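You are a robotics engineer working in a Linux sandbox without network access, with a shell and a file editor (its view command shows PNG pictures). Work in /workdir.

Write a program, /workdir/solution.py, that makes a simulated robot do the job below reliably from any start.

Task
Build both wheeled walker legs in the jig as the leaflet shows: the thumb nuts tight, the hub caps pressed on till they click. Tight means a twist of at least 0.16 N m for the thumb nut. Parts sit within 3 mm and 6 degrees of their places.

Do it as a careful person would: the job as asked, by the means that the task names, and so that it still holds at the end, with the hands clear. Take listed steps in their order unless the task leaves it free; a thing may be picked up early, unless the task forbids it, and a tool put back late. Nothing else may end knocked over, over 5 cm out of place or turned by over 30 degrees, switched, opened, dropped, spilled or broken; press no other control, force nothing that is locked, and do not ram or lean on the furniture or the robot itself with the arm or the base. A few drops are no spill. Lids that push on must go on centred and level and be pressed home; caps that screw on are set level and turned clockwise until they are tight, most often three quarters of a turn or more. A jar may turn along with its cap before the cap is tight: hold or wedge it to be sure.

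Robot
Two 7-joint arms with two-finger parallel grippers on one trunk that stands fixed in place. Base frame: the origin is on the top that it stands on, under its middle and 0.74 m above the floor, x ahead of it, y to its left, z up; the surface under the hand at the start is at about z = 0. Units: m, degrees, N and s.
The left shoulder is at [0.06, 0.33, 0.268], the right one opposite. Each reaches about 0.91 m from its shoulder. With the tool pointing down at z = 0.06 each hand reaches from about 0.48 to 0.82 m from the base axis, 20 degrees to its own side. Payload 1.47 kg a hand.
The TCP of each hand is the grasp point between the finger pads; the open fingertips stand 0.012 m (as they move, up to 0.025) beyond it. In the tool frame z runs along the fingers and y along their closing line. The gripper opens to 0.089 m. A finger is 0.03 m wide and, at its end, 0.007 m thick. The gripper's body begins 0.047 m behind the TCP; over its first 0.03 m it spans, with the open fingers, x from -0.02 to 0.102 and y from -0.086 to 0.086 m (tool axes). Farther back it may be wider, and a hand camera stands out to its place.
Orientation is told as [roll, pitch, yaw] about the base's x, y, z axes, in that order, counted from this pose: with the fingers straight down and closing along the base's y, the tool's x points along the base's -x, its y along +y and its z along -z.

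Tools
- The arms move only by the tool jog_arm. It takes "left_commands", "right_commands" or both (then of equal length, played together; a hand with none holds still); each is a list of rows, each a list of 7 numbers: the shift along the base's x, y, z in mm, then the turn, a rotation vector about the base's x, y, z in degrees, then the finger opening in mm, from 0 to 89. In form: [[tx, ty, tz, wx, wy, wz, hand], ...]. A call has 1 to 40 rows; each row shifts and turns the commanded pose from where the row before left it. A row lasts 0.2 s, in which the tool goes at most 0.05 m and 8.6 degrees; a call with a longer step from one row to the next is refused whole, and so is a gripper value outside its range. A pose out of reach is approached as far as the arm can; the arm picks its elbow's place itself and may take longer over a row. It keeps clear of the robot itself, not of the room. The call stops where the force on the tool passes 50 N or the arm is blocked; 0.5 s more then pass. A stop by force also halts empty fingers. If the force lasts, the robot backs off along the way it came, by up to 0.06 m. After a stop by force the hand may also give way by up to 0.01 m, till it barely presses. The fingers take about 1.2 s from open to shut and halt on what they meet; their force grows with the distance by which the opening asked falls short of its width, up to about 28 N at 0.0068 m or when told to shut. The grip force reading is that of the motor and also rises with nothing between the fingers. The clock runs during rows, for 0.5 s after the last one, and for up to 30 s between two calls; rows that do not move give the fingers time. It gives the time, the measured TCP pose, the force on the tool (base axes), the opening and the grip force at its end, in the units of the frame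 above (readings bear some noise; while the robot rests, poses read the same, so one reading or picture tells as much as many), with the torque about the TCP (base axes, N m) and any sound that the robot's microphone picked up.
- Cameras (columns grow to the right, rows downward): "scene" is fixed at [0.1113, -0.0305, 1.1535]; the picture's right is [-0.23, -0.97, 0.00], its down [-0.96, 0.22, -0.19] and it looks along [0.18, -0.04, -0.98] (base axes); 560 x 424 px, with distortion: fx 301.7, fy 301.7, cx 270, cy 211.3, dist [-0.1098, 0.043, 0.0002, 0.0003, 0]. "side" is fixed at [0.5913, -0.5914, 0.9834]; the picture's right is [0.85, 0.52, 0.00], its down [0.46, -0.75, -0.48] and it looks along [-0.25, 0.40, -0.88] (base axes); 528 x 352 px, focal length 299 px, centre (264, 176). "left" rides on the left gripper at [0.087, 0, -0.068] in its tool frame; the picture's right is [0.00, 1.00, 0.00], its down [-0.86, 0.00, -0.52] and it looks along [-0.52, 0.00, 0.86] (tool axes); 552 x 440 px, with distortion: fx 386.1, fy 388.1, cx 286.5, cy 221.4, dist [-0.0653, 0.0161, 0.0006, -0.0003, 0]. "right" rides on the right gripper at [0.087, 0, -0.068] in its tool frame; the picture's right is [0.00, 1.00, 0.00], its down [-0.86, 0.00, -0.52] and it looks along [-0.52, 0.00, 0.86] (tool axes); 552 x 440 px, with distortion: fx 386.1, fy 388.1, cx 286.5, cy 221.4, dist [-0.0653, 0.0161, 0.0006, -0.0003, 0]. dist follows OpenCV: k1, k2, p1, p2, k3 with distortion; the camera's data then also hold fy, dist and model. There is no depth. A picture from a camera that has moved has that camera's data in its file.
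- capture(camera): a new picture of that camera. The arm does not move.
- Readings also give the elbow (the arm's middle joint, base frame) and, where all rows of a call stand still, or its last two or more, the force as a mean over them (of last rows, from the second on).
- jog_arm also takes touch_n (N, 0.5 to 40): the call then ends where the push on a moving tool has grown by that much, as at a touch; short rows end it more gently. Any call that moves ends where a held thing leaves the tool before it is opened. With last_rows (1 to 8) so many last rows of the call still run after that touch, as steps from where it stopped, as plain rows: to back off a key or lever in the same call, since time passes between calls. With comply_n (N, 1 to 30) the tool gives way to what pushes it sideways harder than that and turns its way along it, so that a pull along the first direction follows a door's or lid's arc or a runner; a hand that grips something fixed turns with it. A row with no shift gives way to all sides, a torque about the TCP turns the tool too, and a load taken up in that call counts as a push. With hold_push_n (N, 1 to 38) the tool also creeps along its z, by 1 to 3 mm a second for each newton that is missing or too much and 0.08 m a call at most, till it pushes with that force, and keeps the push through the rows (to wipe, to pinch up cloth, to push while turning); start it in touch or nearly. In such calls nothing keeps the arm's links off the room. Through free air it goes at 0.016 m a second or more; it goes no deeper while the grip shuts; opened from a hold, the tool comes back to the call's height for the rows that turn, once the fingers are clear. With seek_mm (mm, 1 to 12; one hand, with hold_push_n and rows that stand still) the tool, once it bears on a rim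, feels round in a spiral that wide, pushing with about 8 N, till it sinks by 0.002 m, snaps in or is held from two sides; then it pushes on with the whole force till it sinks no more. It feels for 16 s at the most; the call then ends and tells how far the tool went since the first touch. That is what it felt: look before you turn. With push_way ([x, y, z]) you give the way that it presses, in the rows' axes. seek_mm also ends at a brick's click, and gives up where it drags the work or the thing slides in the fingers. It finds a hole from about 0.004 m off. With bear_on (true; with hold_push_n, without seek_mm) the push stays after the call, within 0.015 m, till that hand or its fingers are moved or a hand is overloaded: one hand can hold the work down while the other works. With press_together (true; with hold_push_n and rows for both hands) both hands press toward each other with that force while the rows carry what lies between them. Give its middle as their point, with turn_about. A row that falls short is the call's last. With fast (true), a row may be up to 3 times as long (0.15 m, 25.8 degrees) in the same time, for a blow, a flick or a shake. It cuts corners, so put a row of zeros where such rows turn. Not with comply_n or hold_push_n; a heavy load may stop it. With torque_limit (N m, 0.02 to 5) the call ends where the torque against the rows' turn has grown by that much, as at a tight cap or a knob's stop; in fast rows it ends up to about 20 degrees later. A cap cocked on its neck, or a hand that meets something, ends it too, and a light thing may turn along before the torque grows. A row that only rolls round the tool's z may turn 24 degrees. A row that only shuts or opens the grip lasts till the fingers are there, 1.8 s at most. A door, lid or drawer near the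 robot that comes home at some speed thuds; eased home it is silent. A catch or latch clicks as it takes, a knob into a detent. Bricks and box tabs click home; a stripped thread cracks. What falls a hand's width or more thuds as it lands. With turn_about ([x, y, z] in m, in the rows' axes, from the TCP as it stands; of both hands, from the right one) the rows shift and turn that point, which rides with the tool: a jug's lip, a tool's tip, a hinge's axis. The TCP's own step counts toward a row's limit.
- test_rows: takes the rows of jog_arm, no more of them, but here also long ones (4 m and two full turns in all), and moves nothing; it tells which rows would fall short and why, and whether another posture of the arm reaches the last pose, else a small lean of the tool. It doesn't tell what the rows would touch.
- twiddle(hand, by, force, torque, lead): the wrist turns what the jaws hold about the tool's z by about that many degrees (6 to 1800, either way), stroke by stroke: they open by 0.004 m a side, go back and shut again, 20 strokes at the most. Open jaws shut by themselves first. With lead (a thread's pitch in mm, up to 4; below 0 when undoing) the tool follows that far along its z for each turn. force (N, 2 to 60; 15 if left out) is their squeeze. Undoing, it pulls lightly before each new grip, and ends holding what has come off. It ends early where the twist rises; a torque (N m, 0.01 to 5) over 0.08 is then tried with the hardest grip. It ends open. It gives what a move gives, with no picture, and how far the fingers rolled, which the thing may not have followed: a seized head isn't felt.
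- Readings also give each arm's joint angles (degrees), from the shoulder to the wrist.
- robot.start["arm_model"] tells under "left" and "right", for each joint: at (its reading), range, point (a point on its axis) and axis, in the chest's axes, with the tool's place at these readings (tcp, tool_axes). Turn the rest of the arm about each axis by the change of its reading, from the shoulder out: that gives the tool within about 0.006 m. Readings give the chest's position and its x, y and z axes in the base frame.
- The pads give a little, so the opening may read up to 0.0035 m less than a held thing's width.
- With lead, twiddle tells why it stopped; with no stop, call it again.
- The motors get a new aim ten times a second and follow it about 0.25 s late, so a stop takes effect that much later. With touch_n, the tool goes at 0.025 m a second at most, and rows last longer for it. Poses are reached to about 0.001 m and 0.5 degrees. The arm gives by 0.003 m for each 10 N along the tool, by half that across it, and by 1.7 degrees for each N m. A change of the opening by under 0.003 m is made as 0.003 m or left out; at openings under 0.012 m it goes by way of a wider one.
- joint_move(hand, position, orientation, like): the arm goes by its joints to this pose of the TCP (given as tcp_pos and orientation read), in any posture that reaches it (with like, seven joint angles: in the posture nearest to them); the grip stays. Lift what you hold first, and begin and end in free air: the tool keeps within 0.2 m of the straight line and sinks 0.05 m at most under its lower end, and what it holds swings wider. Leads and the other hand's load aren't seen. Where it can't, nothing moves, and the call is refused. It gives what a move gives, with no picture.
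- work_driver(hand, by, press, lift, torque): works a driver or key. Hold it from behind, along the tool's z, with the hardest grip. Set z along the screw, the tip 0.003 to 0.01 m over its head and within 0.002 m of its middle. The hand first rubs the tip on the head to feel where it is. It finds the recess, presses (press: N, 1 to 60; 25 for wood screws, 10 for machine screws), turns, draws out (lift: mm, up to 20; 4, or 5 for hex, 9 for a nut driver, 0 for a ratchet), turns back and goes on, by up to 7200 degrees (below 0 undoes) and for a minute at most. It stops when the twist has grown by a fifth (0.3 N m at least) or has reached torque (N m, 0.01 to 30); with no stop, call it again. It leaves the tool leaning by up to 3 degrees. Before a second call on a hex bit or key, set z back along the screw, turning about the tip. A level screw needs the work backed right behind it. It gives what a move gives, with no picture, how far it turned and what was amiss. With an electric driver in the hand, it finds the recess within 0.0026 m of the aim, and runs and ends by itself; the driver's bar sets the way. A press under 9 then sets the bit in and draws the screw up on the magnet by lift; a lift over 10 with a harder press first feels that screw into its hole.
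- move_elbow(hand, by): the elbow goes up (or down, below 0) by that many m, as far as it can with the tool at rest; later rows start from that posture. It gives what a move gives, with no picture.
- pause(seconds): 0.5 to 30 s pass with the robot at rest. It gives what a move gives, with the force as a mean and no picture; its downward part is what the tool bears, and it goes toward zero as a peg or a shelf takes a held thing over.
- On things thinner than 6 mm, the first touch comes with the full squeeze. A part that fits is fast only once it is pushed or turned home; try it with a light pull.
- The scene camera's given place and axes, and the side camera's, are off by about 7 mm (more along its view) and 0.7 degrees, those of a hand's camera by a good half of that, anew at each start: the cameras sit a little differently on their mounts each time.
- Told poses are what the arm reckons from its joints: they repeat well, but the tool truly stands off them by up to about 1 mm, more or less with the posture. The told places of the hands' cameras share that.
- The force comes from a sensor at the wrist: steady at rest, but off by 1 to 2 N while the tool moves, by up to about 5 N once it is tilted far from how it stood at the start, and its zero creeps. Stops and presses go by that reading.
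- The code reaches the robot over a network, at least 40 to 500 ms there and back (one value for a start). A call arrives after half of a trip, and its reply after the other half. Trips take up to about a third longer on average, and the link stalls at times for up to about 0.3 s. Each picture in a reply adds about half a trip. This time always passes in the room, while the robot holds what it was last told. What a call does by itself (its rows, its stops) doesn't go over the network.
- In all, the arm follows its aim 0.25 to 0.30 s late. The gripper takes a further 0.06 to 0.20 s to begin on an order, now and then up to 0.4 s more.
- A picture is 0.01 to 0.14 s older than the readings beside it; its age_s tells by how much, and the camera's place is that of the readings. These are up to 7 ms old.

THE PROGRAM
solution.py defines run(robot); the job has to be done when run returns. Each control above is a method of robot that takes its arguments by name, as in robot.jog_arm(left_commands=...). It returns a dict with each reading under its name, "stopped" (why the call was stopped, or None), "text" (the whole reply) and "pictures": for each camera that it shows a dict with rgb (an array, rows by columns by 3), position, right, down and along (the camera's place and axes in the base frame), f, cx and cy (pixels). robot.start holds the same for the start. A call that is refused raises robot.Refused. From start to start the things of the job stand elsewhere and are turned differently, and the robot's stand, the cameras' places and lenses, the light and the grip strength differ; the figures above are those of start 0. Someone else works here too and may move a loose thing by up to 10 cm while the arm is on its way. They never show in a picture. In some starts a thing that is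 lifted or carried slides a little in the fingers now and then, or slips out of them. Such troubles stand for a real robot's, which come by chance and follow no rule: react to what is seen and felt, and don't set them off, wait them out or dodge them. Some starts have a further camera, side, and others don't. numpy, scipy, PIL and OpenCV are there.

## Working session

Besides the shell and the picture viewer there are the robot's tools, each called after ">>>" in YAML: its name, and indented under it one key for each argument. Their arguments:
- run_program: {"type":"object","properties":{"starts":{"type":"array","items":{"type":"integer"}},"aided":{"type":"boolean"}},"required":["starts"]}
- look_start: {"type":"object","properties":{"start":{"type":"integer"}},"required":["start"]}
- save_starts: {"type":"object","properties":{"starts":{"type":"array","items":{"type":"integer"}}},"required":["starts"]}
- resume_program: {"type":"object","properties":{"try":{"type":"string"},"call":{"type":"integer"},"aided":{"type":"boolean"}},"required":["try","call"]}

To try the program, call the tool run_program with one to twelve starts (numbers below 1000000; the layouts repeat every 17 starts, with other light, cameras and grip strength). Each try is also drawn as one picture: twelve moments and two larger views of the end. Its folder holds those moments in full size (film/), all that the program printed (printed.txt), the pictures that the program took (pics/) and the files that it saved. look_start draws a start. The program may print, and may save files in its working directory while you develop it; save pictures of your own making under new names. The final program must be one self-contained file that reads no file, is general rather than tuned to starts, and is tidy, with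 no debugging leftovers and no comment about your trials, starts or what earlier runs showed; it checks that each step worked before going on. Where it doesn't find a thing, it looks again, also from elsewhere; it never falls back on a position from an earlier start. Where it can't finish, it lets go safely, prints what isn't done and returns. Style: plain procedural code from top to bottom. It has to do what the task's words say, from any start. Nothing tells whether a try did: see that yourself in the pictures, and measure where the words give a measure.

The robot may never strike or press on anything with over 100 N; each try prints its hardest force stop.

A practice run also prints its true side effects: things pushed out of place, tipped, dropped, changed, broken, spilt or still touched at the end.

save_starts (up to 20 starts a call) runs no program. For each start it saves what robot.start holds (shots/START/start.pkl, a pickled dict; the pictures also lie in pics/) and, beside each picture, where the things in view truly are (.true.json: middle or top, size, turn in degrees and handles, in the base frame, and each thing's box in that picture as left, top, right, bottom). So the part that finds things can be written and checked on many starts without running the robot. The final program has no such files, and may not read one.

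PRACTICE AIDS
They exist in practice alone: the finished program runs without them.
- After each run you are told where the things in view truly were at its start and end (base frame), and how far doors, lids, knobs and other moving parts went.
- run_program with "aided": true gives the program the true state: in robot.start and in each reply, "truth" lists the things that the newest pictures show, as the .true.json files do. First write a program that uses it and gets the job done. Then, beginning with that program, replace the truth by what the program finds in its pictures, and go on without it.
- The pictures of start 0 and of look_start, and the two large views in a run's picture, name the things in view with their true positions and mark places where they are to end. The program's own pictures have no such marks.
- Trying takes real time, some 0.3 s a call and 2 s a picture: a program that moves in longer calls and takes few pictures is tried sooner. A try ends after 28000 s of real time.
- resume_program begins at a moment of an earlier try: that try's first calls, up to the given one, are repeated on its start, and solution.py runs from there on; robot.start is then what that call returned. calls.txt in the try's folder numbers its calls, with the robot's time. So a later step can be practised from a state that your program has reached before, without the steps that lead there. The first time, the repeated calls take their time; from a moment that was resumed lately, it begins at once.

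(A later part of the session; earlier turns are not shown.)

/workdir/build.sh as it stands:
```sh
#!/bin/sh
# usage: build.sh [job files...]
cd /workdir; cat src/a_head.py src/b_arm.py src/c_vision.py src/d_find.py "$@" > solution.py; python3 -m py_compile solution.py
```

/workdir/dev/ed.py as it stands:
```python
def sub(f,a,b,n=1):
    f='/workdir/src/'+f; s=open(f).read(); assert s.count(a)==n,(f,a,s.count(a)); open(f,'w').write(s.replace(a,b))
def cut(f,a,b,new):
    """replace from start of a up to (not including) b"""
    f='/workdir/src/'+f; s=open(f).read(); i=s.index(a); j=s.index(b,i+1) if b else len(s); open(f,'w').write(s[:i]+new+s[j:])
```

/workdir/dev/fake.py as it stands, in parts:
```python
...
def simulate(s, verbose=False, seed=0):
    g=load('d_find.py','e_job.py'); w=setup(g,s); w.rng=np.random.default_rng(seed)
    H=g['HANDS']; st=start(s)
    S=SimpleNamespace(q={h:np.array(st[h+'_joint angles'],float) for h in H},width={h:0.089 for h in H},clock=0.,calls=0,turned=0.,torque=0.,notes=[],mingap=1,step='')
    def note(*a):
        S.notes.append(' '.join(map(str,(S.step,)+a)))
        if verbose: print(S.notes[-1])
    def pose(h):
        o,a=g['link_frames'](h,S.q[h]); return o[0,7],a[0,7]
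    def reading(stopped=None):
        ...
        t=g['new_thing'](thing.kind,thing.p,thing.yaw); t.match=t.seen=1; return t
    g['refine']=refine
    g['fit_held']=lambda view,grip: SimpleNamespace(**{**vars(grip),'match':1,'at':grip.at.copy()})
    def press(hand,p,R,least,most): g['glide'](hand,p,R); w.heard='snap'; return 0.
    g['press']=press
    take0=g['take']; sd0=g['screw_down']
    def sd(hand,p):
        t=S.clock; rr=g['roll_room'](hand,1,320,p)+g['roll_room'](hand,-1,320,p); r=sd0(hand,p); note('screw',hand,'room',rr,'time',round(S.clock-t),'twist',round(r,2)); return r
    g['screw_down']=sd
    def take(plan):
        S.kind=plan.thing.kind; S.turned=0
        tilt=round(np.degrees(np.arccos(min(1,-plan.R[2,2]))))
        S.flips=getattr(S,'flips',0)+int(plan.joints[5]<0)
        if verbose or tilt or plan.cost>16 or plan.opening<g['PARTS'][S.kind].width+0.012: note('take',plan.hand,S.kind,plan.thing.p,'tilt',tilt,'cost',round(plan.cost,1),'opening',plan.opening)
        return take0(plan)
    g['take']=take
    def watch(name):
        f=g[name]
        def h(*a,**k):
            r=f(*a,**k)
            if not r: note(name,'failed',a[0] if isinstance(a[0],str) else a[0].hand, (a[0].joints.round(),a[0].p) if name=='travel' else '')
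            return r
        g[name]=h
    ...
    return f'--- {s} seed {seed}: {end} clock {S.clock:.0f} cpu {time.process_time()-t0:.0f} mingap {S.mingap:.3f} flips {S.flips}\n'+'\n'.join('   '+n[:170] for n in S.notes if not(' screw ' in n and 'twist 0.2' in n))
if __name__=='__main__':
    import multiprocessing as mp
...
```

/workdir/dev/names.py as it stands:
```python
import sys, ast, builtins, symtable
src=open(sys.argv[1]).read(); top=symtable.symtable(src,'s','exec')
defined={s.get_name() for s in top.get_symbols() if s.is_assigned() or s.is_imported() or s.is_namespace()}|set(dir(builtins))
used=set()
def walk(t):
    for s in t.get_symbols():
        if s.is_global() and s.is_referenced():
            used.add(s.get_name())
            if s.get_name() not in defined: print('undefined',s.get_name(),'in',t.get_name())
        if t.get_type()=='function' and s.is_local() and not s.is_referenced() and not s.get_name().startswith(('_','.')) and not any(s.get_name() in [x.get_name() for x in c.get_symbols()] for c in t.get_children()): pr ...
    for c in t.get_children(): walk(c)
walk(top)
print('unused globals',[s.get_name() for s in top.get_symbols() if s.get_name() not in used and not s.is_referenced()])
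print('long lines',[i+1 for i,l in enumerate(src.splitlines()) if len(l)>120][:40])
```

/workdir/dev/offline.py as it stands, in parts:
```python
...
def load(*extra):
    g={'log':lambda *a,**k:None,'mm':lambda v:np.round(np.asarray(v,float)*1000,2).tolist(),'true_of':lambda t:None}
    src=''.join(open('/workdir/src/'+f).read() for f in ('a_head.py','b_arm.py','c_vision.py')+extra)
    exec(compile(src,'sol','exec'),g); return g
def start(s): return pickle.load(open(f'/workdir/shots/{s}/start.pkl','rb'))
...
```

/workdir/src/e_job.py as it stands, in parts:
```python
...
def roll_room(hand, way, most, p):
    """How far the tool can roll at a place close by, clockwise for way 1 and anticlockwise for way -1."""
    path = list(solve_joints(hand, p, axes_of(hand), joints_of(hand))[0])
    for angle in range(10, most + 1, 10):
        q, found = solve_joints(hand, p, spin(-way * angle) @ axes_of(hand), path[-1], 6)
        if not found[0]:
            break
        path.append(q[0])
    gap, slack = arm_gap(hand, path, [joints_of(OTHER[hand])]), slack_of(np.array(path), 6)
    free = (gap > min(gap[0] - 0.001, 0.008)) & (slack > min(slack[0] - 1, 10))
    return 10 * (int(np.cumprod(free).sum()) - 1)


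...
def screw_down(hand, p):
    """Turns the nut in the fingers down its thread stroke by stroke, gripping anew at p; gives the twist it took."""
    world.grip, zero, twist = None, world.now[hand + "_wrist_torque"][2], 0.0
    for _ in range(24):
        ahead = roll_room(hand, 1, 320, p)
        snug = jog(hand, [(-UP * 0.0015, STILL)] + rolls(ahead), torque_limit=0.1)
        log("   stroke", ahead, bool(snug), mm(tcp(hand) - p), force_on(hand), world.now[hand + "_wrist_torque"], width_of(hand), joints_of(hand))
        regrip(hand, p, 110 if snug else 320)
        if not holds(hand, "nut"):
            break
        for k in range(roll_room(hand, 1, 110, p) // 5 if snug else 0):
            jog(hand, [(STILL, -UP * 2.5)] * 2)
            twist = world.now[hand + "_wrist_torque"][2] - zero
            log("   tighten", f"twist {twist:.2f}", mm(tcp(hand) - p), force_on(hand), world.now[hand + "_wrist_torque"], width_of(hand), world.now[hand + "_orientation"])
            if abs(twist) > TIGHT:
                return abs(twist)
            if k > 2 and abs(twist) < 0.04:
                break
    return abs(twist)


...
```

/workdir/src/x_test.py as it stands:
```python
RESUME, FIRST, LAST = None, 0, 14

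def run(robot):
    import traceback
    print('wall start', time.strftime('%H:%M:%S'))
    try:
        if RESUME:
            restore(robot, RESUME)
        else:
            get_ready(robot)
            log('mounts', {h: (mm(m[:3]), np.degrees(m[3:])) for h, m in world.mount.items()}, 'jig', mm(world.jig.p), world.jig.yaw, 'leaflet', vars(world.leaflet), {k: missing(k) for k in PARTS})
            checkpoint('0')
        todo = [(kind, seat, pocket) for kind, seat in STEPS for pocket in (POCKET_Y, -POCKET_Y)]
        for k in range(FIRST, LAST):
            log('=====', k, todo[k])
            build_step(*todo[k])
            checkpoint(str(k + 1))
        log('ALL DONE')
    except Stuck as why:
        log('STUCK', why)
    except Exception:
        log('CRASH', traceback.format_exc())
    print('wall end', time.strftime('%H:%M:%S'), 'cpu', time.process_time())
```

```bash
cd /workdir/dev; cat > t37.py <<'EOF'
import fake, sys
from offline import *
src=open('fake.py').read().replace("    g['screw_down']=sd","""    g['screw_down']=sd
    rr0=g['roll_room']
    def rr(hand,way,most,p):
        r=rr0(hand,way,most,p)
        if S.step=='nut-0.07' and most==320: print(way,r,S.q[hand].round(),g['arm_gap'](hand,S.q[hand],[S.q[g['OTHER'][hand]]]),g['arm_gap'](hand,S.q[hand]))
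        return r
    g['roll_room']=rr""").split("if __name__")[0]
exec(src); print(simulate(4,seed=1))
EOF
python3 t37.py | head -14
```

```text
1 150 [ 16. -52.  30. 172.  28.  59.  28.] [0.113] [0.113]
-1 70 [ 16. -52.  30. 172.  28.  59.  28.] [0.113] [0.113]
1 150 [ 16. -52.  30. 172.  28.  59.  28.] [0.113] [0.113]
-1 100 [ -9. -71.  55. 169.  52.  78. 157.] [0.025] [0.025]
1 100 [  7. -56.  40. 171.  37.  64.  70.] [0.085] [0.085]
-1 100 [ -9. -71.  55. 169.  53.  78. 157.] [0.026] [0.026]
1 100 [  7. -56.  40. 171.  37.  64.  70.] [0.086] [0.086]
-1 100 [ -9. -71.  55. 169.  53.  78. 157.] [0.026] [0.026]
1 100 [  7. -56.  40. 171.  37.  63.  70.] [0.086] [0.086]
-1 100 [ -9. -71.  55. 169.  52.  78. 157.] [0.026] [0.026]
1 100 [  7. -56.  40. 171.  37.  63.  70.] [0.086] [0.086]
-1 100 [ -9. -71.  55. 169.  52.  78. 157.] [0.026] [0.026]
1 100 [  7. -56.  40. 171.  37.  63.  70.] [0.086] [0.086]
-1 100 [ -9. -71.  55. 169.  52.  78. 157.] [0.027] [0.027]
```

```bash
cd /workdir/dev; python3 - <<'EOF'
from ed import *
sub('e_job.py','(slack > min(slack[0] - 1, 10))','(slack > min(slack[0] - 1, 5))')
sub('e_job.py','    for _ in range(24):\n        ahead','    for _ in range(60):\n        ahead')
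EOF
python3 t37.py | head -8; python3 t37.py | tail -2; python3 -c "
import pickle; s=pickle.load(open('/workdir/shots/4/start.pkl','rb')); print([j['range'] for j in s['arm_model']['right']['joints']] if 'joints' in s['arm_model']['right'] else s['arm_model']['right'])"; cd ..; ./build.sh src/e_job.py src/z_dev.py src/x_test.py; python3 dev/names.py solution.py | grep undefined
```

```text
1 150 [ 16. -52.  30. 172.  28.  59.  28.] [0.113] [0.113]
-1 220 [ 16. -52.  30. 172.  28.  59.  28.] [0.113] [0.113]
1 150 [ 16. -52.  30. 172.  28.  59.  28.] [0.113] [0.113]
-1 320 [ -9. -71.  55. 169.  52.  78. 157.] [0.025] [0.025]
1 320 [  48.  -47.   -7.  173.   -7.   54. -116.] [0.148] [0.148]
-1 320 [ -9. -71.  55. 169.  52.  78. 157.] [0.027] [0.027]
1 320 [  48.  -47.   -8.  173.   -7.   54. -116.] [0.148] [0.148]
-1 320 [ -9. -71.  55. 169.  52.  77. 157.] [0.027] [0.027]
--- 4 seed 1: done clock 801 cpu 41 mingap 0.025 flips 0

{'at': [-56.99, -38.0, 20.02, 134.64, 12.35, 81.77, 137.26], 'range': [[-175.0, 175.0], [-116.0, 118.0], [-175.0, 175.0], [-3.0, 181.0], [-175.0, 175.0], [-95.0, 178.0], [-175.0, 175.0]], 'point': [[0.06, -0.33, 0.0], [0.06, -0.33, 0.0], [-0.0383, -0.1787, 0.2309], [-0.002, -0.2015, 0.2613], [0.266, -0.4268, 0.2876], [0.266, -0.4268, 0.2876], [0.322, -0.4784, 0.1906]], 'axis': [[0.0, 0.0, 1.0], [0.8386, 0.5448, 0.0], [-0.3354, 0.5163, 0.788], [0.641, 0.7381, -0.2107], [0.7269, -0.6719, -0.1421], [0.6789, 0.7342, 0.0011], [0.0015, 0.0001, -1.0]], 'slides': [False, False, False, False, False, False, False], 'tcp': [0.3222, -0.4784, 0.0408], 'tool_axes': [[-1.0, 0.0003, -0.0015], [0.0003, 1.0, 0.0001], [0.0015, 0.0001, -1.0]]}
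```

>>> run_program:
  starts: [119,121,123,124,125,127,129,130,131,132,134,135]
  aided: true

```text
start 119: the program ran to its end; ended at 554 s after 314 calls; force stops 0; side effects: walker outer1 is still touched; picture: runs/015_start119/film.png
truly, at the start (base frame, m): walker leg middle [0.387, -0.331, 0.045], turned -98.0 degrees; ball bearing middle [0.445, 0.237, 0.024], turned -95.0 degrees; walker wheel middle [0.127, 0.144, 0.018], turned 109.0 degrees; ball bearing middle [0.45, 0.295, 0.024], turned -95.0 degrees; walker leg middle [0.31, -0.399, 0.045], turned -90.0 degrees; spacer middle [0.585, -0.464, 0.026], turned -120.0 degrees; ball bearing middle [0.556, -0.514, 0.024], turned -120.0 degrees; walker wheel middle [0.412, 0.06, 0.018], turned -83.0 degrees; ball bearing middle [0.527, -0.565, 0.024], turned -120.0 degrees; thumb nut middle [0.348, 0.183, 0.006], turned 147.0 degrees; hub cap middle [0.539, 0.198, 0.013], turned 164.0 degrees; thumb nut middle [0.268, -0.575, 0.006], turned 3.0 degrees; walker leaflet middle [0.679, -0.16, 0.133], turned -90.0 degrees; right parts board middle [0.556, -0.514, 0.013], turned -120.0 degrees; left parts board middle [0.445, 0.237, 0.013], turned -95.0 degrees
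truly, at the end (base frame, m): walker leg middle [0.389, -0.087, 0.057], turned -90.0 degrees; spacer middle [0.274, -0.087, 0.046], turned -101.0 degrees; ball bearing middle [0.445, 0.237, 0.024], turned -95.0 degrees; walker wheel middle [0.127, 0.144, 0.018], turned 109.0 degrees; ball bearing middle [0.45, 0.295, 0.024], turned -95.0 degrees; walker leg middle [0.32, -0.105, 0.025], turned -172.0 degrees; ball bearing middle [0.274, -0.087, 0.055], turned -53.0 degrees; walker wheel middle [0.412, 0.06, 0.018], turned -83.0 degrees; ball bearing middle [0.276, -0.231, 0.126], turned -117.0 degrees; thumb nut middle [0.348, 0.183, 0.006], turned 147.0 degrees; hub cap middle [0.539, 0.198, 0.013], turned 164.0 degrees; thumb nut middle [0.268, -0.575, 0.006], turned 3.0 degrees; hub cap middle [0.276, -0.489, 0.013], turned -62.0 degrees; left parts board middle [0.445, 0.237, 0.013], turned -95.0 degrees; walker leaflet middle [0.679, -0.16, 0.133], turned -90.0 degrees; right parts board middle [0.556, -0.514, 0.013], turned -120.0 degrees
wall start 01:18:20
wall end 01:42:02 cpu 55.504633569

start 121: the program ran to its end; ended at 1231 s after 694 calls; force stops 0; side effects: none; picture: runs/015_start121/film.png
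truly, at the start (base frame, m): walker leg middle [0.274, -0.268, 0.045], turned -85.0 degrees; spacer middle [0.394, 0.224, 0.026], turned -75.0 degrees; ball bearing middle [0.379, 0.28, 0.024], turned -75.0 degrees; walker wheel middle [0.611, 0.251, 0.018], turned -85.0 degrees; ball bearing middle [0.364, 0.336, 0.024], turned -75.0 degrees; walker leg middle [0.349, -0.337, 0.045], turned -87.0 degrees; spacer middle [0.37, -0.442, 0.026], turned -110.0 degrees; ball bearing middle [0.35, -0.496, 0.024], turned -110.0 degrees; walker wheel middle [0.458, 0.085, 0.018], turned 74.0 degrees; ball bearing middle [0.33, -0.551, 0.024], turned -110.0 degrees; thumb nut middle [0.344, 0.062, 0.006], turned 25.0 degrees; hub cap middle [0.135, 0.044, 0.013], turned -81.0 degrees; thumb nut middle [0.226, -0.443, 0.006], turned 61.0 degrees; hub cap middle [0.539, -0.56, 0.013], turned -159.0 degrees; right parts board middle [0.35, -0.496, 0.013], turned -110.0 degrees; walker leaflet middle [0.672, -0.191, 0.133], turned -89.0 degrees
truly, at the end (base frame, m): walker leg middle [0.391, -0.038, 0.057], turned -90.0 degrees; ball bearing middle [0.276, -0.038, 0.055], turned -136.0 degrees; walker wheel middle [0.275, -0.181, 0.071], turned -143.0 degrees; ball bearing middle [0.276, -0.038, 0.087], turned -125.0 degrees; walker leg middle [0.389, -0.182, 0.057], turned -90.0 degrees; walker wheel middle [0.276, -0.038, 0.071], turned 45.0 degrees; ball bearing middle [0.274, -0.181, 0.086], turned -55.0 degrees; thumb nut middle [0.274, -0.181, 0.097], turned 3.0 degrees; hub cap middle [0.276, -0.038, 0.096], turned -103.0 degrees; thumb nut middle [0.276, -0.038, 0.097], turned 98.0 degrees; hub cap middle [0.275, -0.181, 0.096], turned -141.0 degrees; right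 parts board middle [0.35, -0.496, 0.013], turned -110.0 degrees; left parts board middle [0.379, 0.28, 0.013], turned -75.0 degrees; walker leaflet middle [0.672, -0.191, 0.133], turned -89.0 degrees
wall start 01:18:45
wall end 02:14:51 cpu 90.687378549

start 123: the program ran to its end; ended at 1195 s after 663 calls; force stops 0; side effects: none; picture: runs/015_start123/film.png
truly, at the start (base frame, m): walker leg middle [0.341, -0.315, 0.045], turned -80.0 degrees; spacer middle [0.362, 0.227, 0.026], turned -72.0 degrees; ball bearing middle [0.344, 0.282, 0.024], turned -72.0 degrees; walker wheel middle [0.128, 0.129, 0.018], turned 17.0 degrees; ball bearing middle [0.326, 0.337, 0.024], turned -72.0 degrees; walker leg middle [0.2, -0.556, 0.045], turned 152.0 degrees; spacer middle [0.335, -0.418, 0.026], turned -84.0 degrees; ball bearing middle [0.342, -0.476, 0.024], turned -84.0 degrees; walker wheel middle [0.405, 0.087, 0.018], turned -152.0 degrees; ball bearing middle [0.348, -0.533, 0.024], turned -84.0 degrees; thumb nut middle [0.282, 0.159, 0.006], turned -118.0 degrees; hub cap middle [0.562, 0.207, 0.013], turned 169.0 degrees; thumb nut middle [0.6, -0.442, 0.006], turned 7.0 degrees; hub cap middle [0.517, -0.562, 0.013], turned 70.0 degrees; walker leaflet middle [0.629, -0.11, 0.133], turned -90.0 degrees; right parts board middle [0.342, -0.476, 0.013], turned -84.0 degrees
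truly, at the end (base frame, m): walker leg middle [0.34, -0.039, 0.057], turned -90.0 degrees; ball bearing middle [0.225, -0.039, 0.055], turned -72.0 degrees; walker wheel middle [0.225, -0.039, 0.071], turned -3.0 degrees; ball bearing middle [0.225, -0.039, 0.086], turned -145.0 degrees; walker leg middle [0.34, -0.182, 0.057], turned -90.0 degrees; ball bearing middle [0.226, -0.181, 0.055], turned 36.0 degrees; walker wheel middle [0.226, -0.181, 0.071], turned 148.0 degrees; ball bearing middle [0.226, -0.181, 0.086], turned -38.0 degrees; thumb nut middle [0.225, -0.181, 0.097], turned 138.0 degrees; hub cap middle [0.225, -0.039, 0.096], turned 113.0 degrees; thumb nut middle [0.225, -0.039, 0.097], turned 96.0 degrees; hub cap middle [0.226, -0.181, 0.096], turned 117.0 degrees; left parts board middle [0.344, 0.282, 0.013], turned -72.0 degrees; walker leaflet middle [0.629, -0.11, 0.133], turned -90.0 degrees; right parts board middle [0.342, -0.476, 0.013], turned -84.0 degrees
wall start 01:17:57
wall end 02:13:56 cpu 115.61323658

start 124: the program ran to its end; ended at 1153 s after 643 calls; force stops 0; side effects: none; picture: runs/015_start124/film.png
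truly, at the start (base frame, m): walker leg middle [0.495, -0.435, 0.045], turned -162.0 degrees; spacer middle [0.54, 0.346, 0.026], turned -54.0 degrees; ball bearing middle [0.506, 0.393, 0.024], turned -54.0 degrees; walker wheel middle [0.227, 0.452, 0.018], turned 116.0 degrees; ball bearing middle [0.472, 0.44, 0.024], turned -54.0 degrees; walker leg middle [0.241, -0.18, 0.045], turned -122.0 degrees; spacer middle [0.314, -0.368, 0.026], turned -90.0 degrees; ball bearing middle [0.313, -0.426, 0.024], turned -90.0 degrees; walker wheel middle [0.057, 0.174, 0.018], turned -169.0 degrees; ball bearing middle [0.313, -0.484, 0.024], turned -90.0 degrees; thumb nut middle [0.171, -0.032, 0.006], turned 163.0 degrees; hub cap middle [0.372, 0.176, 0.013], turned 149.0 degrees; thumb nut middle [0.236, -0.3, 0.006], turned 151.0 degrees; hub cap middle [0.214, -0.376, 0.013], turned -78.0 degrees; walker leaflet middle [0.615, -0.01, 0.133], turned -92.0 degrees; right parts board middle [0.313, -0.426, 0.013], turned -90.0 degrees
truly, at the end (base frame, m): walker leg middle [0.34, -0.083, 0.057], turned -90.0 degrees; ball bearing middle [0.225, 0.061, 0.055], turned -156.0 degrees; walker wheel middle [0.226, -0.082, 0.071], turned 47.0 degrees; ball bearing middle [0.225, 0.061, 0.086], turned -114.0 degrees; walker leg middle [0.34, 0.061, 0.057], turned -90.0 degrees; walker wheel middle [0.226, 0.061, 0.071], turned 170.0 degrees; ball bearing middle [0.225, -0.082, 0.087], turned -35.0 degrees; thumb nut middle [0.225, -0.082, 0.097], turned -8.0 degrees; hub cap middle [0.226, 0.061, 0.096], turned 110.0 degrees; thumb nut middle [0.225, 0.061, 0.097], turned 180.0 degrees; hub cap middle [0.226, -0.082, 0.096], turned 122.0 degrees; left parts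 board middle [0.506, 0.393, 0.013], turned -54.0 degrees; right parts board middle [0.313, -0.426, 0.013], turned -90.0 degrees; walker leaflet middle [0.615, -0.01, 0.133], turned -92.0 degrees
wall start 01:18:45
wall end 02:09:14 cpu 82.640242109

start 125: the program ran to its end; ended at 1369 s after 728 calls; force stops 0; side effects: none; picture: runs/015_start125/film.png
truly, at the start (base frame, m): walker leg middle [0.287, -0.295, 0.045], turned 80.0 degrees; spacer middle [0.408, 0.226, 0.026], turned -68.0 degrees; ball bearing middle [0.387, 0.28, 0.024], turned -68.0 degrees; walker wheel middle [0.133, 0.173, 0.018], turned 42.0 degrees; ball bearing middle [0.365, 0.334, 0.024], turned -68.0 degrees; walker leg middle [0.115, -0.435, 0.045], turned 100.0 degrees; spacer middle [0.329, -0.433, 0.026], turned -67.0 degrees; ball bearing middle [0.352, -0.487, 0.024], turned -67.0 degrees; walker wheel middle [0.38, 0.085, 0.018], turned 24.0 degrees; ball bearing middle [0.375, -0.54, 0.024], turned -67.0 degrees; thumb nut middle [0.246, 0.038, 0.006], turned 9.0 degrees; hub cap middle [0.564, 0.218, 0.013], turned 49.0 degrees; thumb nut middle [0.26, -0.54, 0.006], turned -60.0 degrees; hub cap middle [0.489, -0.593, 0.013], turned -38.0 degrees; walker leaflet middle [0.629, -0.115, 0.133], turned -91.0 degrees; left parts board middle [0.387, 0.28, 0.013], turned -68.0 degrees
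truly, at the end (base frame, m): walker leg middle [0.34, -0.038, 0.057], turned -90.0 degrees; ball bearing middle [0.225, -0.038, 0.055], turned 164.0 degrees; walker wheel middle [0.225, -0.182, 0.071], turned 30.0 degrees; ball bearing middle [0.225, -0.182, 0.087], turned -37.0 degrees; walker leg middle [0.34, -0.182, 0.057], turned -90.0 degrees; walker wheel middle [0.226, -0.038, 0.071], turned 33.0 degrees; thumb nut middle [0.225, -0.038, 0.097], turned 27.0 degrees; hub cap middle [0.226, -0.038, 0.096], turned -10.0 degrees; thumb nut middle [0.225, -0.182, 0.097], turned 87.0 degrees; hub cap middle [0.226, -0.182, 0.096], turned -13.0 degrees; left parts board middle [0.387, 0.28, 0.013], turned -68.0 degrees; walker leaflet middle [0.629, -0.115, 0.133], turned -91.0 degrees; right parts board middle [0.352, -0.487, 0.013], turned -67.0 degrees
wall start 01:18:48
wall end 02:20:37 cpu 113.821927114

start 127: the program ran to its end; ended at 1084 s after 588 calls; force stops 0; side effects: none; picture: runs/015_start127/film.png
truly, at the start (base frame, m): walker leg middle [0.389, -0.209, 0.045], turned 87.0 degrees; spacer middle [0.476, 0.32, 0.026], turned -60.0 degrees; ball bearing middle [0.447, 0.37, 0.024], turned -60.0 degrees; walker wheel middle [0.235, 0.218, 0.018], turned 125.0 degrees; ball bearing middle [0.418, 0.42, 0.024], turned -60.0 degrees; walker leg middle [0.27, -0.418, 0.045], turned 176.0 degrees; spacer middle [0.454, -0.291, 0.026], turned -84.0 degrees; ball bearing middle [0.46, -0.349, 0.024], turned -84.0 degrees; walker wheel middle [0.48, 0.153, 0.018], turned -96.0 degrees; ball bearing middle [0.465, -0.406, 0.024], turned -84.0 degrees; thumb nut middle [0.356, 0.133, 0.006], turned 46.0 degrees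; hub cap middle [0.623, 0.269, 0.013], turned 103.0 degrees; thumb nut middle [0.333, -0.398, 0.006], turned 85.0 degrees; hub cap middle [0.424, -0.481, 0.013], turned 14.0 degrees; walker leaflet middle [0.678, -0.078, 0.133], turned -89.0 degrees; right parts board middle [0.46, -0.349, 0.013], turned -84.0 degrees
truly, at the end (base frame, m): walker leg middle [0.391, 0.012, 0.057], turned -90.0 degrees; ball bearing middle [0.276, 0.012, 0.055], turned -75.0 degrees; walker wheel middle [0.276, -0.132, 0.071], turned 94.0 degrees; ball bearing middle [0.276, -0.132, 0.086], turned -138.0 degrees; walker leg middle [0.391, -0.132, 0.057], turned -90.0 degrees; ball bearing middle [0.276, -0.132, 0.055], turned -35.0 degrees; walker wheel middle [0.276, 0.012, 0.071], turned -126.0 degrees; ball bearing middle [0.276, 0.012, 0.086], turned -65.0 degrees; thumb nut middle [0.276, 0.012, 0.097], turned 31.0 degrees; hub cap middle [0.276, 0.012, 0.096], turned 54.0 degrees; thumb nut middle [0.276, -0.132, 0.097], turned 90.0 degrees; hub cap middle [0.276, -0.132, 0.096], turned 54.0 degrees; left parts board middle [0.447, 0.37, 0.013], turned -60.0 degrees; right parts board middle [0.46, -0.349, 0.013], turned -84.0 degrees; walker leaflet middle [0.678, -0.078, 0.133], turned -89.0 degrees
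wall start 01:18:23
wall end 02:09:22 cpu 70.072963628

start 129: the program ran to its end; ended at 1379 s after 710 calls; force stops 0; side effects: none; picture: runs/015_start129/film.png
truly, at the start (base frame, m): walker leg middle [0.23, -0.085, 0.045], turned -90.0 degrees; spacer middle [0.316, 0.355, 0.026], turned -89.0 degrees; ball bearing middle [0.315, 0.413, 0.024], turned -89.0 degrees; walker wheel middle [0.454, 0.465, 0.018], turned 104.0 degrees; ball bearing middle [0.315, 0.471, 0.024], turned -89.0 degrees; walker leg middle [0.229, -0.146, 0.045], turned -92.0 degrees; spacer middle [0.261, -0.272, 0.026], turned -119.0 degrees; ball bearing middle [0.233, -0.322, 0.024], turned -119.0 degrees; walker wheel middle [0.121, 0.452, 0.018], turned -180.0 degrees; ball bearing middle [0.205, -0.373, 0.024], turned -119.0 degrees; thumb nut middle [0.267, 0.274, 0.006], turned 43.0 degrees; hub cap middle [-0.002, 0.232, 0.013], turned -74.0 degrees; thumb nut middle [0.347, -0.037, 0.006], turned -135.0 degrees; hub cap middle [0.049, -0.124, 0.013], turned -112.0 degrees; walker leaflet middle [0.508, 0.08, 0.133], turned -87.0 degrees; right parts board middle [0.233, -0.322, 0.013], turned -119.0 degrees
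truly, at the end (base frame, m): walker leg middle [0.241, 0.162, 0.057], turned -90.0 degrees; ball bearing middle [0.126, 0.161, 0.055], turned -46.0 degrees; walker wheel middle [0.454, 0.465, 0.018], turned 104.0 degrees; ball bearing middle [0.315, 0.471, 0.024], turned -89.0 degrees; walker leg middle [0.239, 0.018, 0.057], turned -90.0 degrees; spacer middle [0.124, 0.018, 0.046], turned 40.0 degrees; ball bearing middle [0.18, -0.12, 0.004], turned 24.0 degrees; walker wheel middle [0.121, 0.452, 0.018], turned -180.0 degrees; ball bearing middle [0.205, -0.373, 0.024], turned -119.0 degrees; thumb nut middle [0.267, 0.274, 0.006], turned 43.0 degrees; hub cap middle [-0.002, 0.232, 0.013], turned -74.0 degrees; hub cap middle [0.049, -0.124, 0.013], turned -112.0 degrees; right parts board middle [0.233, -0.322, 0.013], turned -119.0 degrees; walker leaflet middle [0.508, 0.08, 0.133], turned -87.0 degrees
wall start 01:18:22
wall end 02:13:56 cpu 183.577306725

start 130: the program ran to its end; ended at 462 s after 275 calls; force stops 0; side effects: walker inner1 is still touched; picture: runs/015_start130/film.png
truly, at the start (base frame, m): walker leg middle [0.176, -0.157, 0.045], turned 78.0 degrees; spacer middle [0.4, 0.297, 0.026], turned -95.0 degrees; ball bearing middle [0.405, 0.354, 0.024], turned -95.0 degrees; walker wheel middle [0.214, 0.426, 0.018], turned -143.0 degrees; ball bearing middle [0.409, 0.412, 0.024], turned -95.0 degrees; walker leg middle [0.264, -0.246, 0.045], turned -95.0 degrees; spacer middle [0.331, -0.369, 0.026], turned -99.0 degrees; ball bearing middle [0.322, -0.426, 0.024], turned -99.0 degrees; walker wheel middle [0.415, 0.164, 0.018], turned -141.0 degrees; ball bearing middle [0.313, -0.484,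 0.024], turned -99.0 degrees; thumb nut middle [0.569, 0.276, 0.006], turned 9.0 degrees; hub cap middle [0.174, 0.158, 0.013], turned 136.0 degrees; thumb nut middle [0.458, -0.24, 0.006], turned 81.0 degrees; hub cap middle [0.469, -0.495, 0.013], turned 119.0 degrees; right parts board middle [0.322, -0.426, 0.013], turned -99.0 degrees; walker leaflet middle [0.624, -0.066, 0.133], turned -92.0 degrees
truly, at the end (base frame, m): walker leg middle [0.34, 0.062, 0.057], turned -90.0 degrees; spacer middle [0.225, 0.061, 0.046], turned -144.0 degrees; ball bearing middle [0.225, 0.061, 0.055], turned 134.0 degrees; walker wheel middle [0.214, 0.426, 0.018], turned -143.0 degrees; ball bearing middle [0.409, 0.412, 0.024], turned -95.0 degrees; walker leg middle [0.337, -0.082, 0.064], turned -90.0 degrees; spacer middle [0.222, -0.082, 0.059], turned -63.0 degrees; ball bearing middle [0.226, -0.081, 0.127], turned -8.0 degrees; walker wheel middle [0.415, 0.164, 0.018], turned -141.0 degrees; ball bearing middle [0.313, -0.484, 0.024], turned -99.0 degrees; thumb nut middle [0.569, 0.276, 0.006], turned 9.0 degrees; hub cap middle [0.174, 0.158, 0.013], turned 136.0 degrees; thumb nut middle [0.458, -0.24, 0.006], turned 81.0 degrees; hub cap middle [0.469, -0.495, 0.013], turned 119.0 degrees; left parts board middle [0.405, 0.354, 0.013], turned -95.0 degrees; right parts board middle [0.322, -0.426, 0.013], turned -99.0 degrees
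wall start 01:17:58
wall end 01:38:14 cpu 48.639613159

start 131: the program ran to its end; ended at 2040 s after 1179 calls; force stops 0; side effects: none; picture: runs/015_start131/film.png
truly, at the start (base frame, m): walker leg middle [0.395, -0.329, 0.045], turned -94.0 degrees; spacer middle [0.517, 0.193, 0.026], turned -74.0 degrees; ball bearing middle [0.501, 0.249, 0.024], turned -74.0 degrees; walker wheel middle [0.186, 0.13, 0.018], turned -144.0 degrees; ball bearing middle [0.485, 0.305, 0.024], turned -74.0 degrees; walker leg middle [0.378, -0.403, 0.045], turned -91.0 degrees; spacer middle [0.444, -0.495, 0.026], turned -92.0 degrees; ball bearing middle [0.442, -0.553, 0.024], turned -92.0 degrees; walker wheel middle [0.434, 0.043, 0.018], turned -162.0 degrees; ball bearing middle [0.44, -0.611, 0.024], turned -92.0 degrees; thumb nut middle [0.218, 0.006, 0.006], turned 154.0 degrees; hub cap middle [0.377, 0.17, 0.013], turned -144.0 degrees; thumb nut middle [0.597, -0.463, 0.006], turned 99.0 degrees; hub cap middle [0.361, -0.61, 0.013], turned -162.0 degrees; right parts board middle [0.442, -0.553, 0.013], turned -92.0 degrees; walker leaflet middle [0.667, -0.144, 0.133], turned -88.0 degrees
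truly, at the end (base frame, m): walker leg middle [0.39, -0.233, 0.057], turned -90.0 degrees; ball bearing middle [0.276, -0.089, 0.086], turned -107.0 degrees; walker wheel middle [0.275, -0.232, 0.071], turned -167.0 degrees; ball bearing middle [0.275, -0.233, 0.086], turned -155.0 degrees; walker leg middle [0.391, -0.089, 0.057], turned -90.0 degrees; ball bearing middle [0.276, -0.088, 0.055], turned -26.0 degrees; walker wheel middle [0.276, -0.088, 0.071], turned -165.0 degrees; ball bearing middle [0.275, -0.232, 0.055], turned -85.0 degrees; thumb nut middle [0.19, 0.064, 0.006], turned 155.0 degrees; hub cap middle [0.377, 0.17, 0.013], turned -144.0 degrees; thumb nut middle [0.276, -0.088, 0.097], turned -177.0 degrees; hub cap middle [0.361, -0.61, 0.013], turned -162.0 degrees; left parts board middle [0.501, 0.249, 0.013], turned -74.0 degrees; walker leaflet middle [0.667, -0.144, 0.133], turned -88.0 degrees
wall start 01:17:58
wall end 03:15:40 cpu 111.422913354

start 132: the program ran to its end; ended at 1339 s after 666 calls; force stops 0; side effects: none; picture: runs/015_start132/film.png
truly, at the start (base frame, m): walker leg middle [0.342, -0.238, 0.045], turned -96.0 degrees; ball bearing middle [0.364, 0.239, 0.024], turned -100.0 degrees; walker wheel middle [0.196, 0.369, 0.018], turned -168.0 degrees; ball bearing middle [0.374, 0.296, 0.024], turned -100.0 degrees; walker leg middle [0.33, -0.3, 0.045], turned -90.0 degrees; spacer middle [0.476, -0.382, 0.026], turned -129.0 degrees; ball bearing middle [0.44, -0.427, 0.024], turned -129.0 degrees; walker wheel middle [0.529, 0.407, 0.018], turned -143.0 degrees; ball bearing middle [0.403, -0.473, 0.024], turned -129.0 degrees; thumb nut middle [0.087, 0.221, 0.006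], turned -174.0 degrees; hub cap middle [0.527, 0.243, 0.013], turned 172.0 degrees; thumb nut middle [0.244, -0.416, 0.006], turned -159.0 degrees; hub cap middle [0.321, -0.539, 0.013], turned -173.0 degrees; walker leaflet middle [0.618, -0.054, 0.133], turned -93.0 degrees; right parts board middle [0.44, -0.427, 0.013], turned -129.0 degrees; left parts board middle [0.364, 0.239, 0.013], turned -100.0 degrees
truly, at the end (base frame, m): walker leg middle [0.341, 0.011, 0.057], turned -90.0 degrees; walker wheel middle [0.226, -0.131, 0.071], turned -47.0 degrees; walker leg middle [0.341, -0.132, 0.057], turned -90.0 degrees; ball bearing middle [0.226, -0.131, 0.055], turned -73.0 degrees; walker wheel middle [0.226, 0.011, 0.071], turned 159.0 degrees; ball bearing middle [0.226, -0.131, 0.087], turned -59.0 degrees; thumb nut middle [0.226, 0.011, 0.097], turned 41.0 degrees; hub cap middle [0.226, 0.011, 0.096], turned 122.0 degrees; thumb nut middle [0.226, -0.131, 0.097], turned -92.0 degrees; hub cap middle [0.226, -0.131, 0.096], turned -79.0 degrees; left parts board middle [0.364, 0.239, 0.013], turned -100.0 degrees; walker leaflet middle [0.618, -0.054, 0.133], turned -93.0 degrees; right parts board middle [0.44, -0.427, 0.013], turned -129.0 degrees
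wall start 01:17:58
wall end 02:19:32 cpu 98.897956741

start 134: the program ran to its end; ended at 1193 s after 642 calls; force stops 0; side effects: none; picture: runs/015_start134/film.png
truly, at the start (base frame, m): walker leg middle [0.414, -0.332, 0.045], turned -94.0 degrees; spacer middle [0.392, 0.162, 0.026], turned -106.0 degrees; ball bearing middle [0.408, 0.218, 0.024], turned -106.0 degrees; walker wheel middle [0.129, 0.123, 0.018], turned -100.0 degrees; ball bearing middle [0.425, 0.273, 0.024], turned -106.0 degrees; walker leg middle [0.35, -0.408, 0.045], turned -89.0 degrees; spacer middle [0.532, -0.446, 0.026], turned -82.0 degrees; ball bearing middle [0.54, -0.504, 0.024], turned -82.0 degrees; walker wheel middle [0.48, 0.026, 0.018], turned 98.0 degrees; ball bearing middle [0.549, -0.561, 0.024], turned -82.0 degrees; thumb nut middle [0.224, -0.329, 0.006], turned -169.0 degrees; hub cap middle [0.612, 0.183, 0.013], turned 64.0 degrees; thumb nut middle [0.626, -0.62, 0.006], turned -148.0 degrees; hub cap middle [0.267, -0.499, 0.013], turned -49.0 degrees; right parts board middle [0.54, -0.504, 0.013], turned -82.0 degrees; walker leaflet middle [0.679, -0.16, 0.133], turned -90.0 degrees
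truly, at the end (base frame, m): walker leg middle [0.39, -0.088, 0.057], turned -90.0 degrees; ball bearing middle [0.275, -0.087, 0.055], turned -97.0 degrees; walker wheel middle [0.276, -0.232, 0.071], turned -159.0 degrees; ball bearing middle [0.276, -0.232, 0.086], turned 95.0 degrees; walker leg middle [0.391, -0.233, 0.057], turned -90.0 degrees; walker wheel middle [0.275, -0.088, 0.071], turned 87.0 degrees; thumb nut middle [0.275, -0.088, 0.097], turned -141.0 degrees; hub cap middle [0.275, -0.088, 0.096], turned 12.0 degrees; thumb nut middle [0.276, -0.232, 0.097], turned -133.0 degrees; hub cap middle [0.276, -0.232, 0.096], turned 14.0 degrees; left parts board middle [0.408, 0.218, 0.013], turned -106.0 degrees; walker leaflet middle [0.679, -0.16, 0.133], turned -90.0 degrees; right parts board middle [0.54, -0.504, 0.013], turned -82.0 degrees
wall start 01:18:42
wall end 02:12:00 cpu 98.65067635

start 135: the program ran to its end; ended at 2001 s after 1116 calls; force stops 0; side effects: none; picture: runs/015_start135/film.png
truly, at the start (base frame, m): walker leg middle [0.394, -0.223, 0.045], turned -90.0 degrees; spacer middle [0.416, 0.315, 0.026], turned -84.0 degrees; ball bearing middle [0.41, 0.373, 0.024], turned -84.0 degrees; walker wheel middle [0.25, 0.386, 0.018], turned -44.0 degrees; ball bearing middle [0.404, 0.431, 0.024], turned -84.0 degrees; walker leg middle [0.568, -0.411, 0.045], turned 173.0 degrees; spacer middle [0.458, -0.426, 0.026], turned -111.0 degrees; ball bearing middle [0.437, -0.48, 0.024], turned -111.0 degrees; walker wheel middle [0.452, 0.159, 0.018], turned -89.0 degrees; ball bearing middle [0.416, -0.534, 0.024], turned -111.0 degrees; thumb nut middle [0.243, 0.099, 0.006], turned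 163.0 degrees; hub cap middle [0.528, 0.317, 0.013], turned -122.0 degrees; thumb nut middle [0.311, -0.365, 0.006], turned 81.0 degrees; hub cap middle [0.286, -0.492, 0.013], turned -16.0 degrees; walker leaflet middle [0.661, -0.033, 0.133], turned -86.0 degrees; right parts board middle [0.437, -0.48, 0.013], turned -111.0 degrees
truly, at the end (base frame, m): walker leg middle [0.391, 0.012, 0.057], turned -90.0 degrees; spacer middle [0.276, 0.012, 0.046], turned -135.0 degrees; ball bearing middle [0.276, 0.012, 0.055], turned 115.0 degrees; walker wheel middle [0.275, -0.131, 0.071], turned 4.0 degrees; ball bearing middle [0.276, 0.012, 0.086], turned -165.0 degrees; walker leg middle [0.389, -0.132, 0.057], turned -90.0 degrees; spacer middle [0.274, -0.132, 0.046], turned -52.0 degrees; ball bearing middle [0.274, -0.131, 0.055], turned -55.0 degrees; walker wheel middle [0.276, 0.012, 0.071], turned -119.0 degrees; ball bearing middle [0.274, -0.131, 0.086], turned -114.0 degrees; thumb nut middle [0.276, 0.012, 0.097], turned 148.0 degrees; hub cap middle [0.528, 0.317, 0.013], turned -122.0 degrees; thumb nut middle [0.274, -0.131, 0.097], turned 41.0 degrees; hub cap middle [0.286, -0.492, 0.013], turned -16.0 degrees; left parts board middle [0.41, 0.373, 0.013], turned -84.0 degrees; walker leaflet middle [0.661, -0.033, 0.133], turned -86.0 degrees
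wall start 01:18:19
wall end 03:16:28 cpu 97.871563928
```

```bash
cd /workdir; for d in runs/015_*; do echo "## $d grips $(grep -c gripped $d/log.txt) drops $(grep -c DROPPED $d/log.txt) aside $(grep -c 'put aside' $d/log.txt) refused $(grep -c REFUSED $d/log.txt) off $(grep -c OFF $d/log.txt) moved $(grep -c moved $d/log.txt)"; grep "calibrated\|leaflet \[" $d/log.txt | cut -c1-120; tail -1 $d/log.txt | cut -c1-150; done
```

```text
## runs/015_start119 grips 7 drops 0 aside 1 refused 0 off 0 moved 0
[64 t106 r224] calibrated [389.92, -160.01] [390.18, -159.68] 0.07 0.94 14
[68 t116 r245] leaflet [584.89, -161.48, 0.0] 0.3 0.81 0.92
[314 t554 r1422] STUCK an axle is not where it should be
## runs/015_start121 grips 14 drops 0 aside 0 refused 0 off 0 moved 1
[64 t104 r234] calibrated [389.37, -110.56] [389.55, -110.71] -0.01 0.96 14
[68 t111 r252] leaflet [576.53, -192.83, 0.0] 0.6 0.93 0.91
[694 t1230 r3366] ALL DONE
## runs/015_start123 grips 14 drops 0 aside 0 refused 0 off 0 moved 1
[65 t109 r243] calibrated [339.99, -109.71] [339.52, -109.94] 0.02 0.95 14
[68 t118 r262] leaflet [532.75, -109.31, 0.0] 0.0 1.0 0.84
[663 t1195 r3358] ALL DONE
## runs/015_start124 grips 15 drops 0 aside 1 refused 2 off 0 moved 1
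[63 t99 r229] calibrated [339.94, -10.58] [339.84, -10.39] -0.09 0.96 14
[66 t108 r249] leaflet [519.86, -8.33, 0.0] -1.7 1.0 0.85
[643 t1153 r3029] ALL DONE
## runs/015_start125 grips 16 drops 1 aside 1 refused 1 off 1 moved 1
[65 t112 r255] calibrated [339.92, -109.91] [339.97, -109.72] 0.02 0.96 14
[69 t124 r284] leaflet [533.5, -113.66, 0.0] -0.6 1.0 0.88
[728 t1369 r3709] ALL DONE
## runs/015_start127 grips 14 drops 0 aside 0 refused 0 off 0 moved 0
[63 t102 r214] calibrated [389.64, -60.22] [390.09, -60.08] -0.01 0.96 14
[66 t111 r233] leaflet [582.96, -79.91, 0.0] 1.1 1.0 0.84
[588 t1083 r3060] ALL DONE
## runs/015_start129 grips 19 drops 0 aside 14 refused 4 off 3 moved 0
[65 t110 r248] calibrated [239.74, 90.3] [239.37, 89.68] -0.06 0.96 14
[68 t115 r260] leaflet [411.23, 73.99, -0.0] 3.2 1.0 0.88
[710 t1378 r3334] STUCK a bearing could not be fitted
## runs/015_start130 grips 6 drops 0 aside 0 refused 0 off 0 moved 0
[63 t102 r230] calibrated [339.41, -9.43] [339.74, -10.32] 0.02 0.93 14
[66 t110 r249] leaflet [528.15, -62.01, -0.0] -1.7 0.99 0.91
[275 t462 r1217] STUCK an axle is not where it should be
## runs/015_start131 grips 13 drops 1 aside 1 refused 0 off 1 moved 0
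[66 t117 r245] calibrated [389.9, -159.26] [389.65, -159.7] 0.01 0.94 14
[69 t126 r265] leaflet [573.07, -146.59, 0.0] 2.0 0.99 0.93
[1179 t2039 r7062] STUCK a nut does not get tight
## runs/015_start132 grips 15 drops 0 aside 1 refused 3 off 0 moved 2
[63 t112 r251] calibrated [340.03, -59.86] [339.99, -60.15] 0.01 0.96 14
[67 t125 r277] leaflet [524.15, -50.93, 0.0] -2.3 0.91 0.92
[666 t1339 r3695] ALL DONE
## runs/015_start134 grips 14 drops 0 aside 0 refused 0 off 0 moved 0
[64 t100 r230] calibrated [390.37, -160.23] [389.79, -160.11] 0.01 0.96 14
[68 t115 r263] leaflet [584.19, -160.42, 0.0] 0.1 0.97 0.86
[642 t1192 r3197] ALL DONE
## runs/015_start135 grips 15 drops 0 aside 3 refused 2 off 0 moved 0
[63 t108 r224] calibrated [389.01, -60.11] [389.97, -60.26] -0.03 0.96 14
[67 t117 r243] leaflet [567.95, -39.88, 0.0] 3.9 0.71 0.94
[1116 t2001 r7089] STUCK a nut does not get tight
```

```bash
cd /workdir; for s in 119 130; do echo "#### $s"; tail -32 runs/015_start$s/log.txt | cut -c1-190; done
```

```text
#### 119
[227 t404 r1017]    approach [-0.42, -0.31, 0.2] [ 0.1  -0.02  0.  ]
[228 t407 r1027] entered [-0.52, -0.26, 100.5] [ 0.  -0.3  0.4]
[229 t412 r1045]    wrung [0.88, 0.79, 31.8] [-2.2  0.5  5.4] [0.06, -0.02, -0.04] 0.0216
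[230 t418 r1061]    wrung [0.78, 0.59, 17.9] [-0.4 -1.6  5.8] [-0.02, -0.08, -0.02] 0.0216
[231 t424 r1084]    wrung [1.18, 0.09, 2.9] [-0.3  1.1  4.8] [0.05, -0.11, -0.02] 0.0216
[232 t428 r1104]    wrung [0.78, 0.59, -2.1] [-0.5  0.   8. ] [0.02, -0.06, -0.05] 0.0216
[232 t428 r1104] let go [0.78, 0.59, -0.1] [-0.5  0.   8. ]
[237 t434 r1121]    press [0.6, 0.1, 0.3] [0. 0. 0.] [ 0.1 -0.  -0.2] 0.0125
[238 t435 r1126]    press [0.7, 0.8, 0.1] [ 0.3 -1.3  4.1] [0.  0.1 0.3] 0.0127
[239 t436 r1130]    press [0.7, 0.6, 0.0] [-0.3  0.1  7.9] [-0.3 -0.  -0.2] 0.0127
[240 t437 r1136]    press [0.8, 0.8, -0.2] [-2.7 -2.2 15.5] [-0.3 -0.  -0.2] 0.0127
[241 t439 r1143] pressed -0.2 
[245 t442 r1152] bearing in place? [1.02, 0.72, -0.0] -0.0 m0.85 s1.00 true [0.275, -0.087] z[0.052, 0.059] tilt 0 yaw -53.0
[245 t442 r1152] CHECKPOINT 5
[245 t442 r1152] ===== 5 ('bearing', 0.052, -0.072)
[251 t457 r1187] bearing right high [527.47, -564.66, 20.0] -0.0 low [-0.32, 1.04, 0.0] m1.00 s1.00 both [-0.1, -0.1, 1.34] m0.89 true [0.527, -0.565] z[0.02, 0.027] tilt 0 yaw -120.0
[256 t464 r1199] gripped 0.0216 27.4 at [-0.64, 0.0, 26.16] seen [0.65, 0.14, 0.0] 1.0
[264 t475 r1230]    held [-0.04, 0.03, -0.0] 1.0
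[264 t475 r1230] axle [-0.77, -0.45, -0.27] m0.74 s1.00 [276.02, -230.99, 12.27]
[267 t479 r1239]    approach [-0.64, 0.12, 0.14] [ 0.19 -0.12  0.1 ]
[268 t481 r1247] entered [-0.09, -0.16, 101.54] [-0.2  0.   0.1]
[275 t489 r1272]    held [-0.37, -0.02, 0.0] 0.79
[275 t489 r1272] axle [-1.06, 0.52, 0.17] m0.36 s1.00 [275.03, -231.22, 11.83]
[278 t493 r1283]    approach [0.15, 0.05, 0.04] [-0.27  0.07  0.2 ]
[279 t494 r1287] entered [0.15, -0.15, 107.04] [ 0.  -0.3  0.3]
[286 t500 r1308]    held [-2.0, -0.34, -0.0] 0.19
[292 t518 r1352] put aside bearing [240.05, 50.16, 0.0] foot [240.2, 49.99, -0.56]
[301 t536 r1387] bearing right high [235.78, 51.92, -0.0] 60.0 low [-0.89, 0.3, 0.0] m0.98 s1.00 both [0.2, -0.31, 1.56] m0.99 true [0.236, 0.051] z[0.0, 0.007] tilt 0 yaw -66.0
[306 t543 r1399] gripped 0.022 26.8 at [0.14, -0.0, 26.24] seen [0.37, 0.17, 0.0] 0.95
[314 t554 r1422]    held [0.08, -0.03, 0.0] 0.99
[314 t554 r1422] axle [-0.23, -0.74, -1.96] m0.24 s1.00 [276.7, -231.52, 13.96]
[314 t554 r1422] STUCK an axle is not where it should be
#### 130
[202 t352 r870] gripped 0.0221 22.0 at [0.63, 0.0, 26.52] seen [-0.07, -0.23, -0.0] 1.0
[211 t366 r914]    held [0.02, 0.03, 0.0] 0.71
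[211 t366 r914] axle [0.14, -0.59, 0.29] m0.84 s1.00 [224.45, 62.36, 11.71]
[214 t369 r922]    approach [-0.46, -0.55, 0.28] [-0.1 -0.   0. ]
[215 t372 r929] entered [-0.86, 0.1, 99.88] [-0.1 -0.1  0.5]
[216 t377 r951]    wrung [0.44, -0.85, 32.98] [0.6 1.1 5.6] [0.07, -0.01, -0.06] 0.0212
[217 t382 r973]    wrung [0.34, -1.25, 21.58] [-1.8  0.9  6.5] [0.11, 0.05, -0.04] 0.0212
[218 t388 r991]    wrung [0.14, -0.75, 10.58] [-0.4 -1.   4.6] [-0.01, -0.01, -0.05] 0.0212
[219 t394 r1012]    wrung [0.64, -0.65, -1.22] [ 0.1 -0.5  6.6] [0.02, -0.01, -0.04] 0.0212
[219 t394 r1012] let go [0.64, -0.65, 0.78] [ 0.1 -0.5  6.6]
[224 t400 r1024]    press [0.55, -0.76, 1.9] [0. 0. 0.] [-0.   0.2 -0.4] 0.0129
[225 t401 r1026]    press [0.45, -0.36, 1.8] [1.2 1.3 3.8] [0.  0.4 0.1] 0.0129
[226 t402 r1028]    press [0.55, -0.36, 1.7] [0.2 1.9 8.4] [0.1 0.1 0.1] 0.0129
[227 t403 r1031]    press [0.65, -0.46, 1.5] [-2.1  2.9 15.2] [0.3 0.1 0.2] 0.0131
[228 t404 r1035]    press [0.45, -0.76, -0.9] [-1.2  2.9 18.3] [-0.   0.1 -0.3] 0.0131
[229 t405 r1040] pressed -0.9 
[233 t409 r1050] bearing in place? [-0.07, -0.76, -0.0] 0.0 m0.88 s1.00 true [0.225, 0.061] z[0.052, 0.059] tilt 0 yaw 134.0
[233 t409 r1050] CHECKPOINT 5
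[233 t409 r1050] ===== 5 ('bearing', 0.052, -0.072)
[239 t421 r1090] bearing right high [321.79, -425.93, 20.0] -0.0 low [-0.49, -0.52, 0.0] m1.00 s1.00 both [0.13, -0.0, 1.01] m1.00 true [0.322, -0.426] z[0.02, 0.027] tilt 0 yaw -99.0
[244 t426 r1104] gripped 0.0216 19.7 at [-0.57, -0.0, 26.59] seen [0.43, -0.11, 0.0] 1.0
[253 t438 r1146]    held [-0.02, -0.01, -0.0] 1.0
[253 t438 r1146] axle [-1.18, -0.7, 0.41] m0.67 s1.00 [225.22, -83.09, 11.59]
[256 t442 r1155]    approach [0.57, 0.37, 0.01] [ 0.13 -0.15 -0.1 ]
[257 t444 r1161] entered [0.3, 0.21, 101.91] [-0.1 -0.2 -0.1]
[264 t450 r1177]    held [-0.13, 0.0, 0.0] 0.95
[264 t450 r1177] axle [-1.0, -0.71, 0.43] m0.65 s1.00 [225.1, -82.95, 11.57]
[267 t453 r1187]    approach [-0.31, -0.06, 0.11] [-0.22 -0.05 -0.1 ]
[268 t456 r1194] entered [0.07, -0.06, 101.41] [ 0.1 -0.3  0.4]
[275 t462 r1217]    held [-0.14, 0.01, 0.0] 0.95
[275 t462 r1217] axle [-0.83, -2.25, 1.05] m0.33 s1.00 [223.82, -83.82, 10.95]
[275 t462 r1217] STUCK an axle is not where it should be
```

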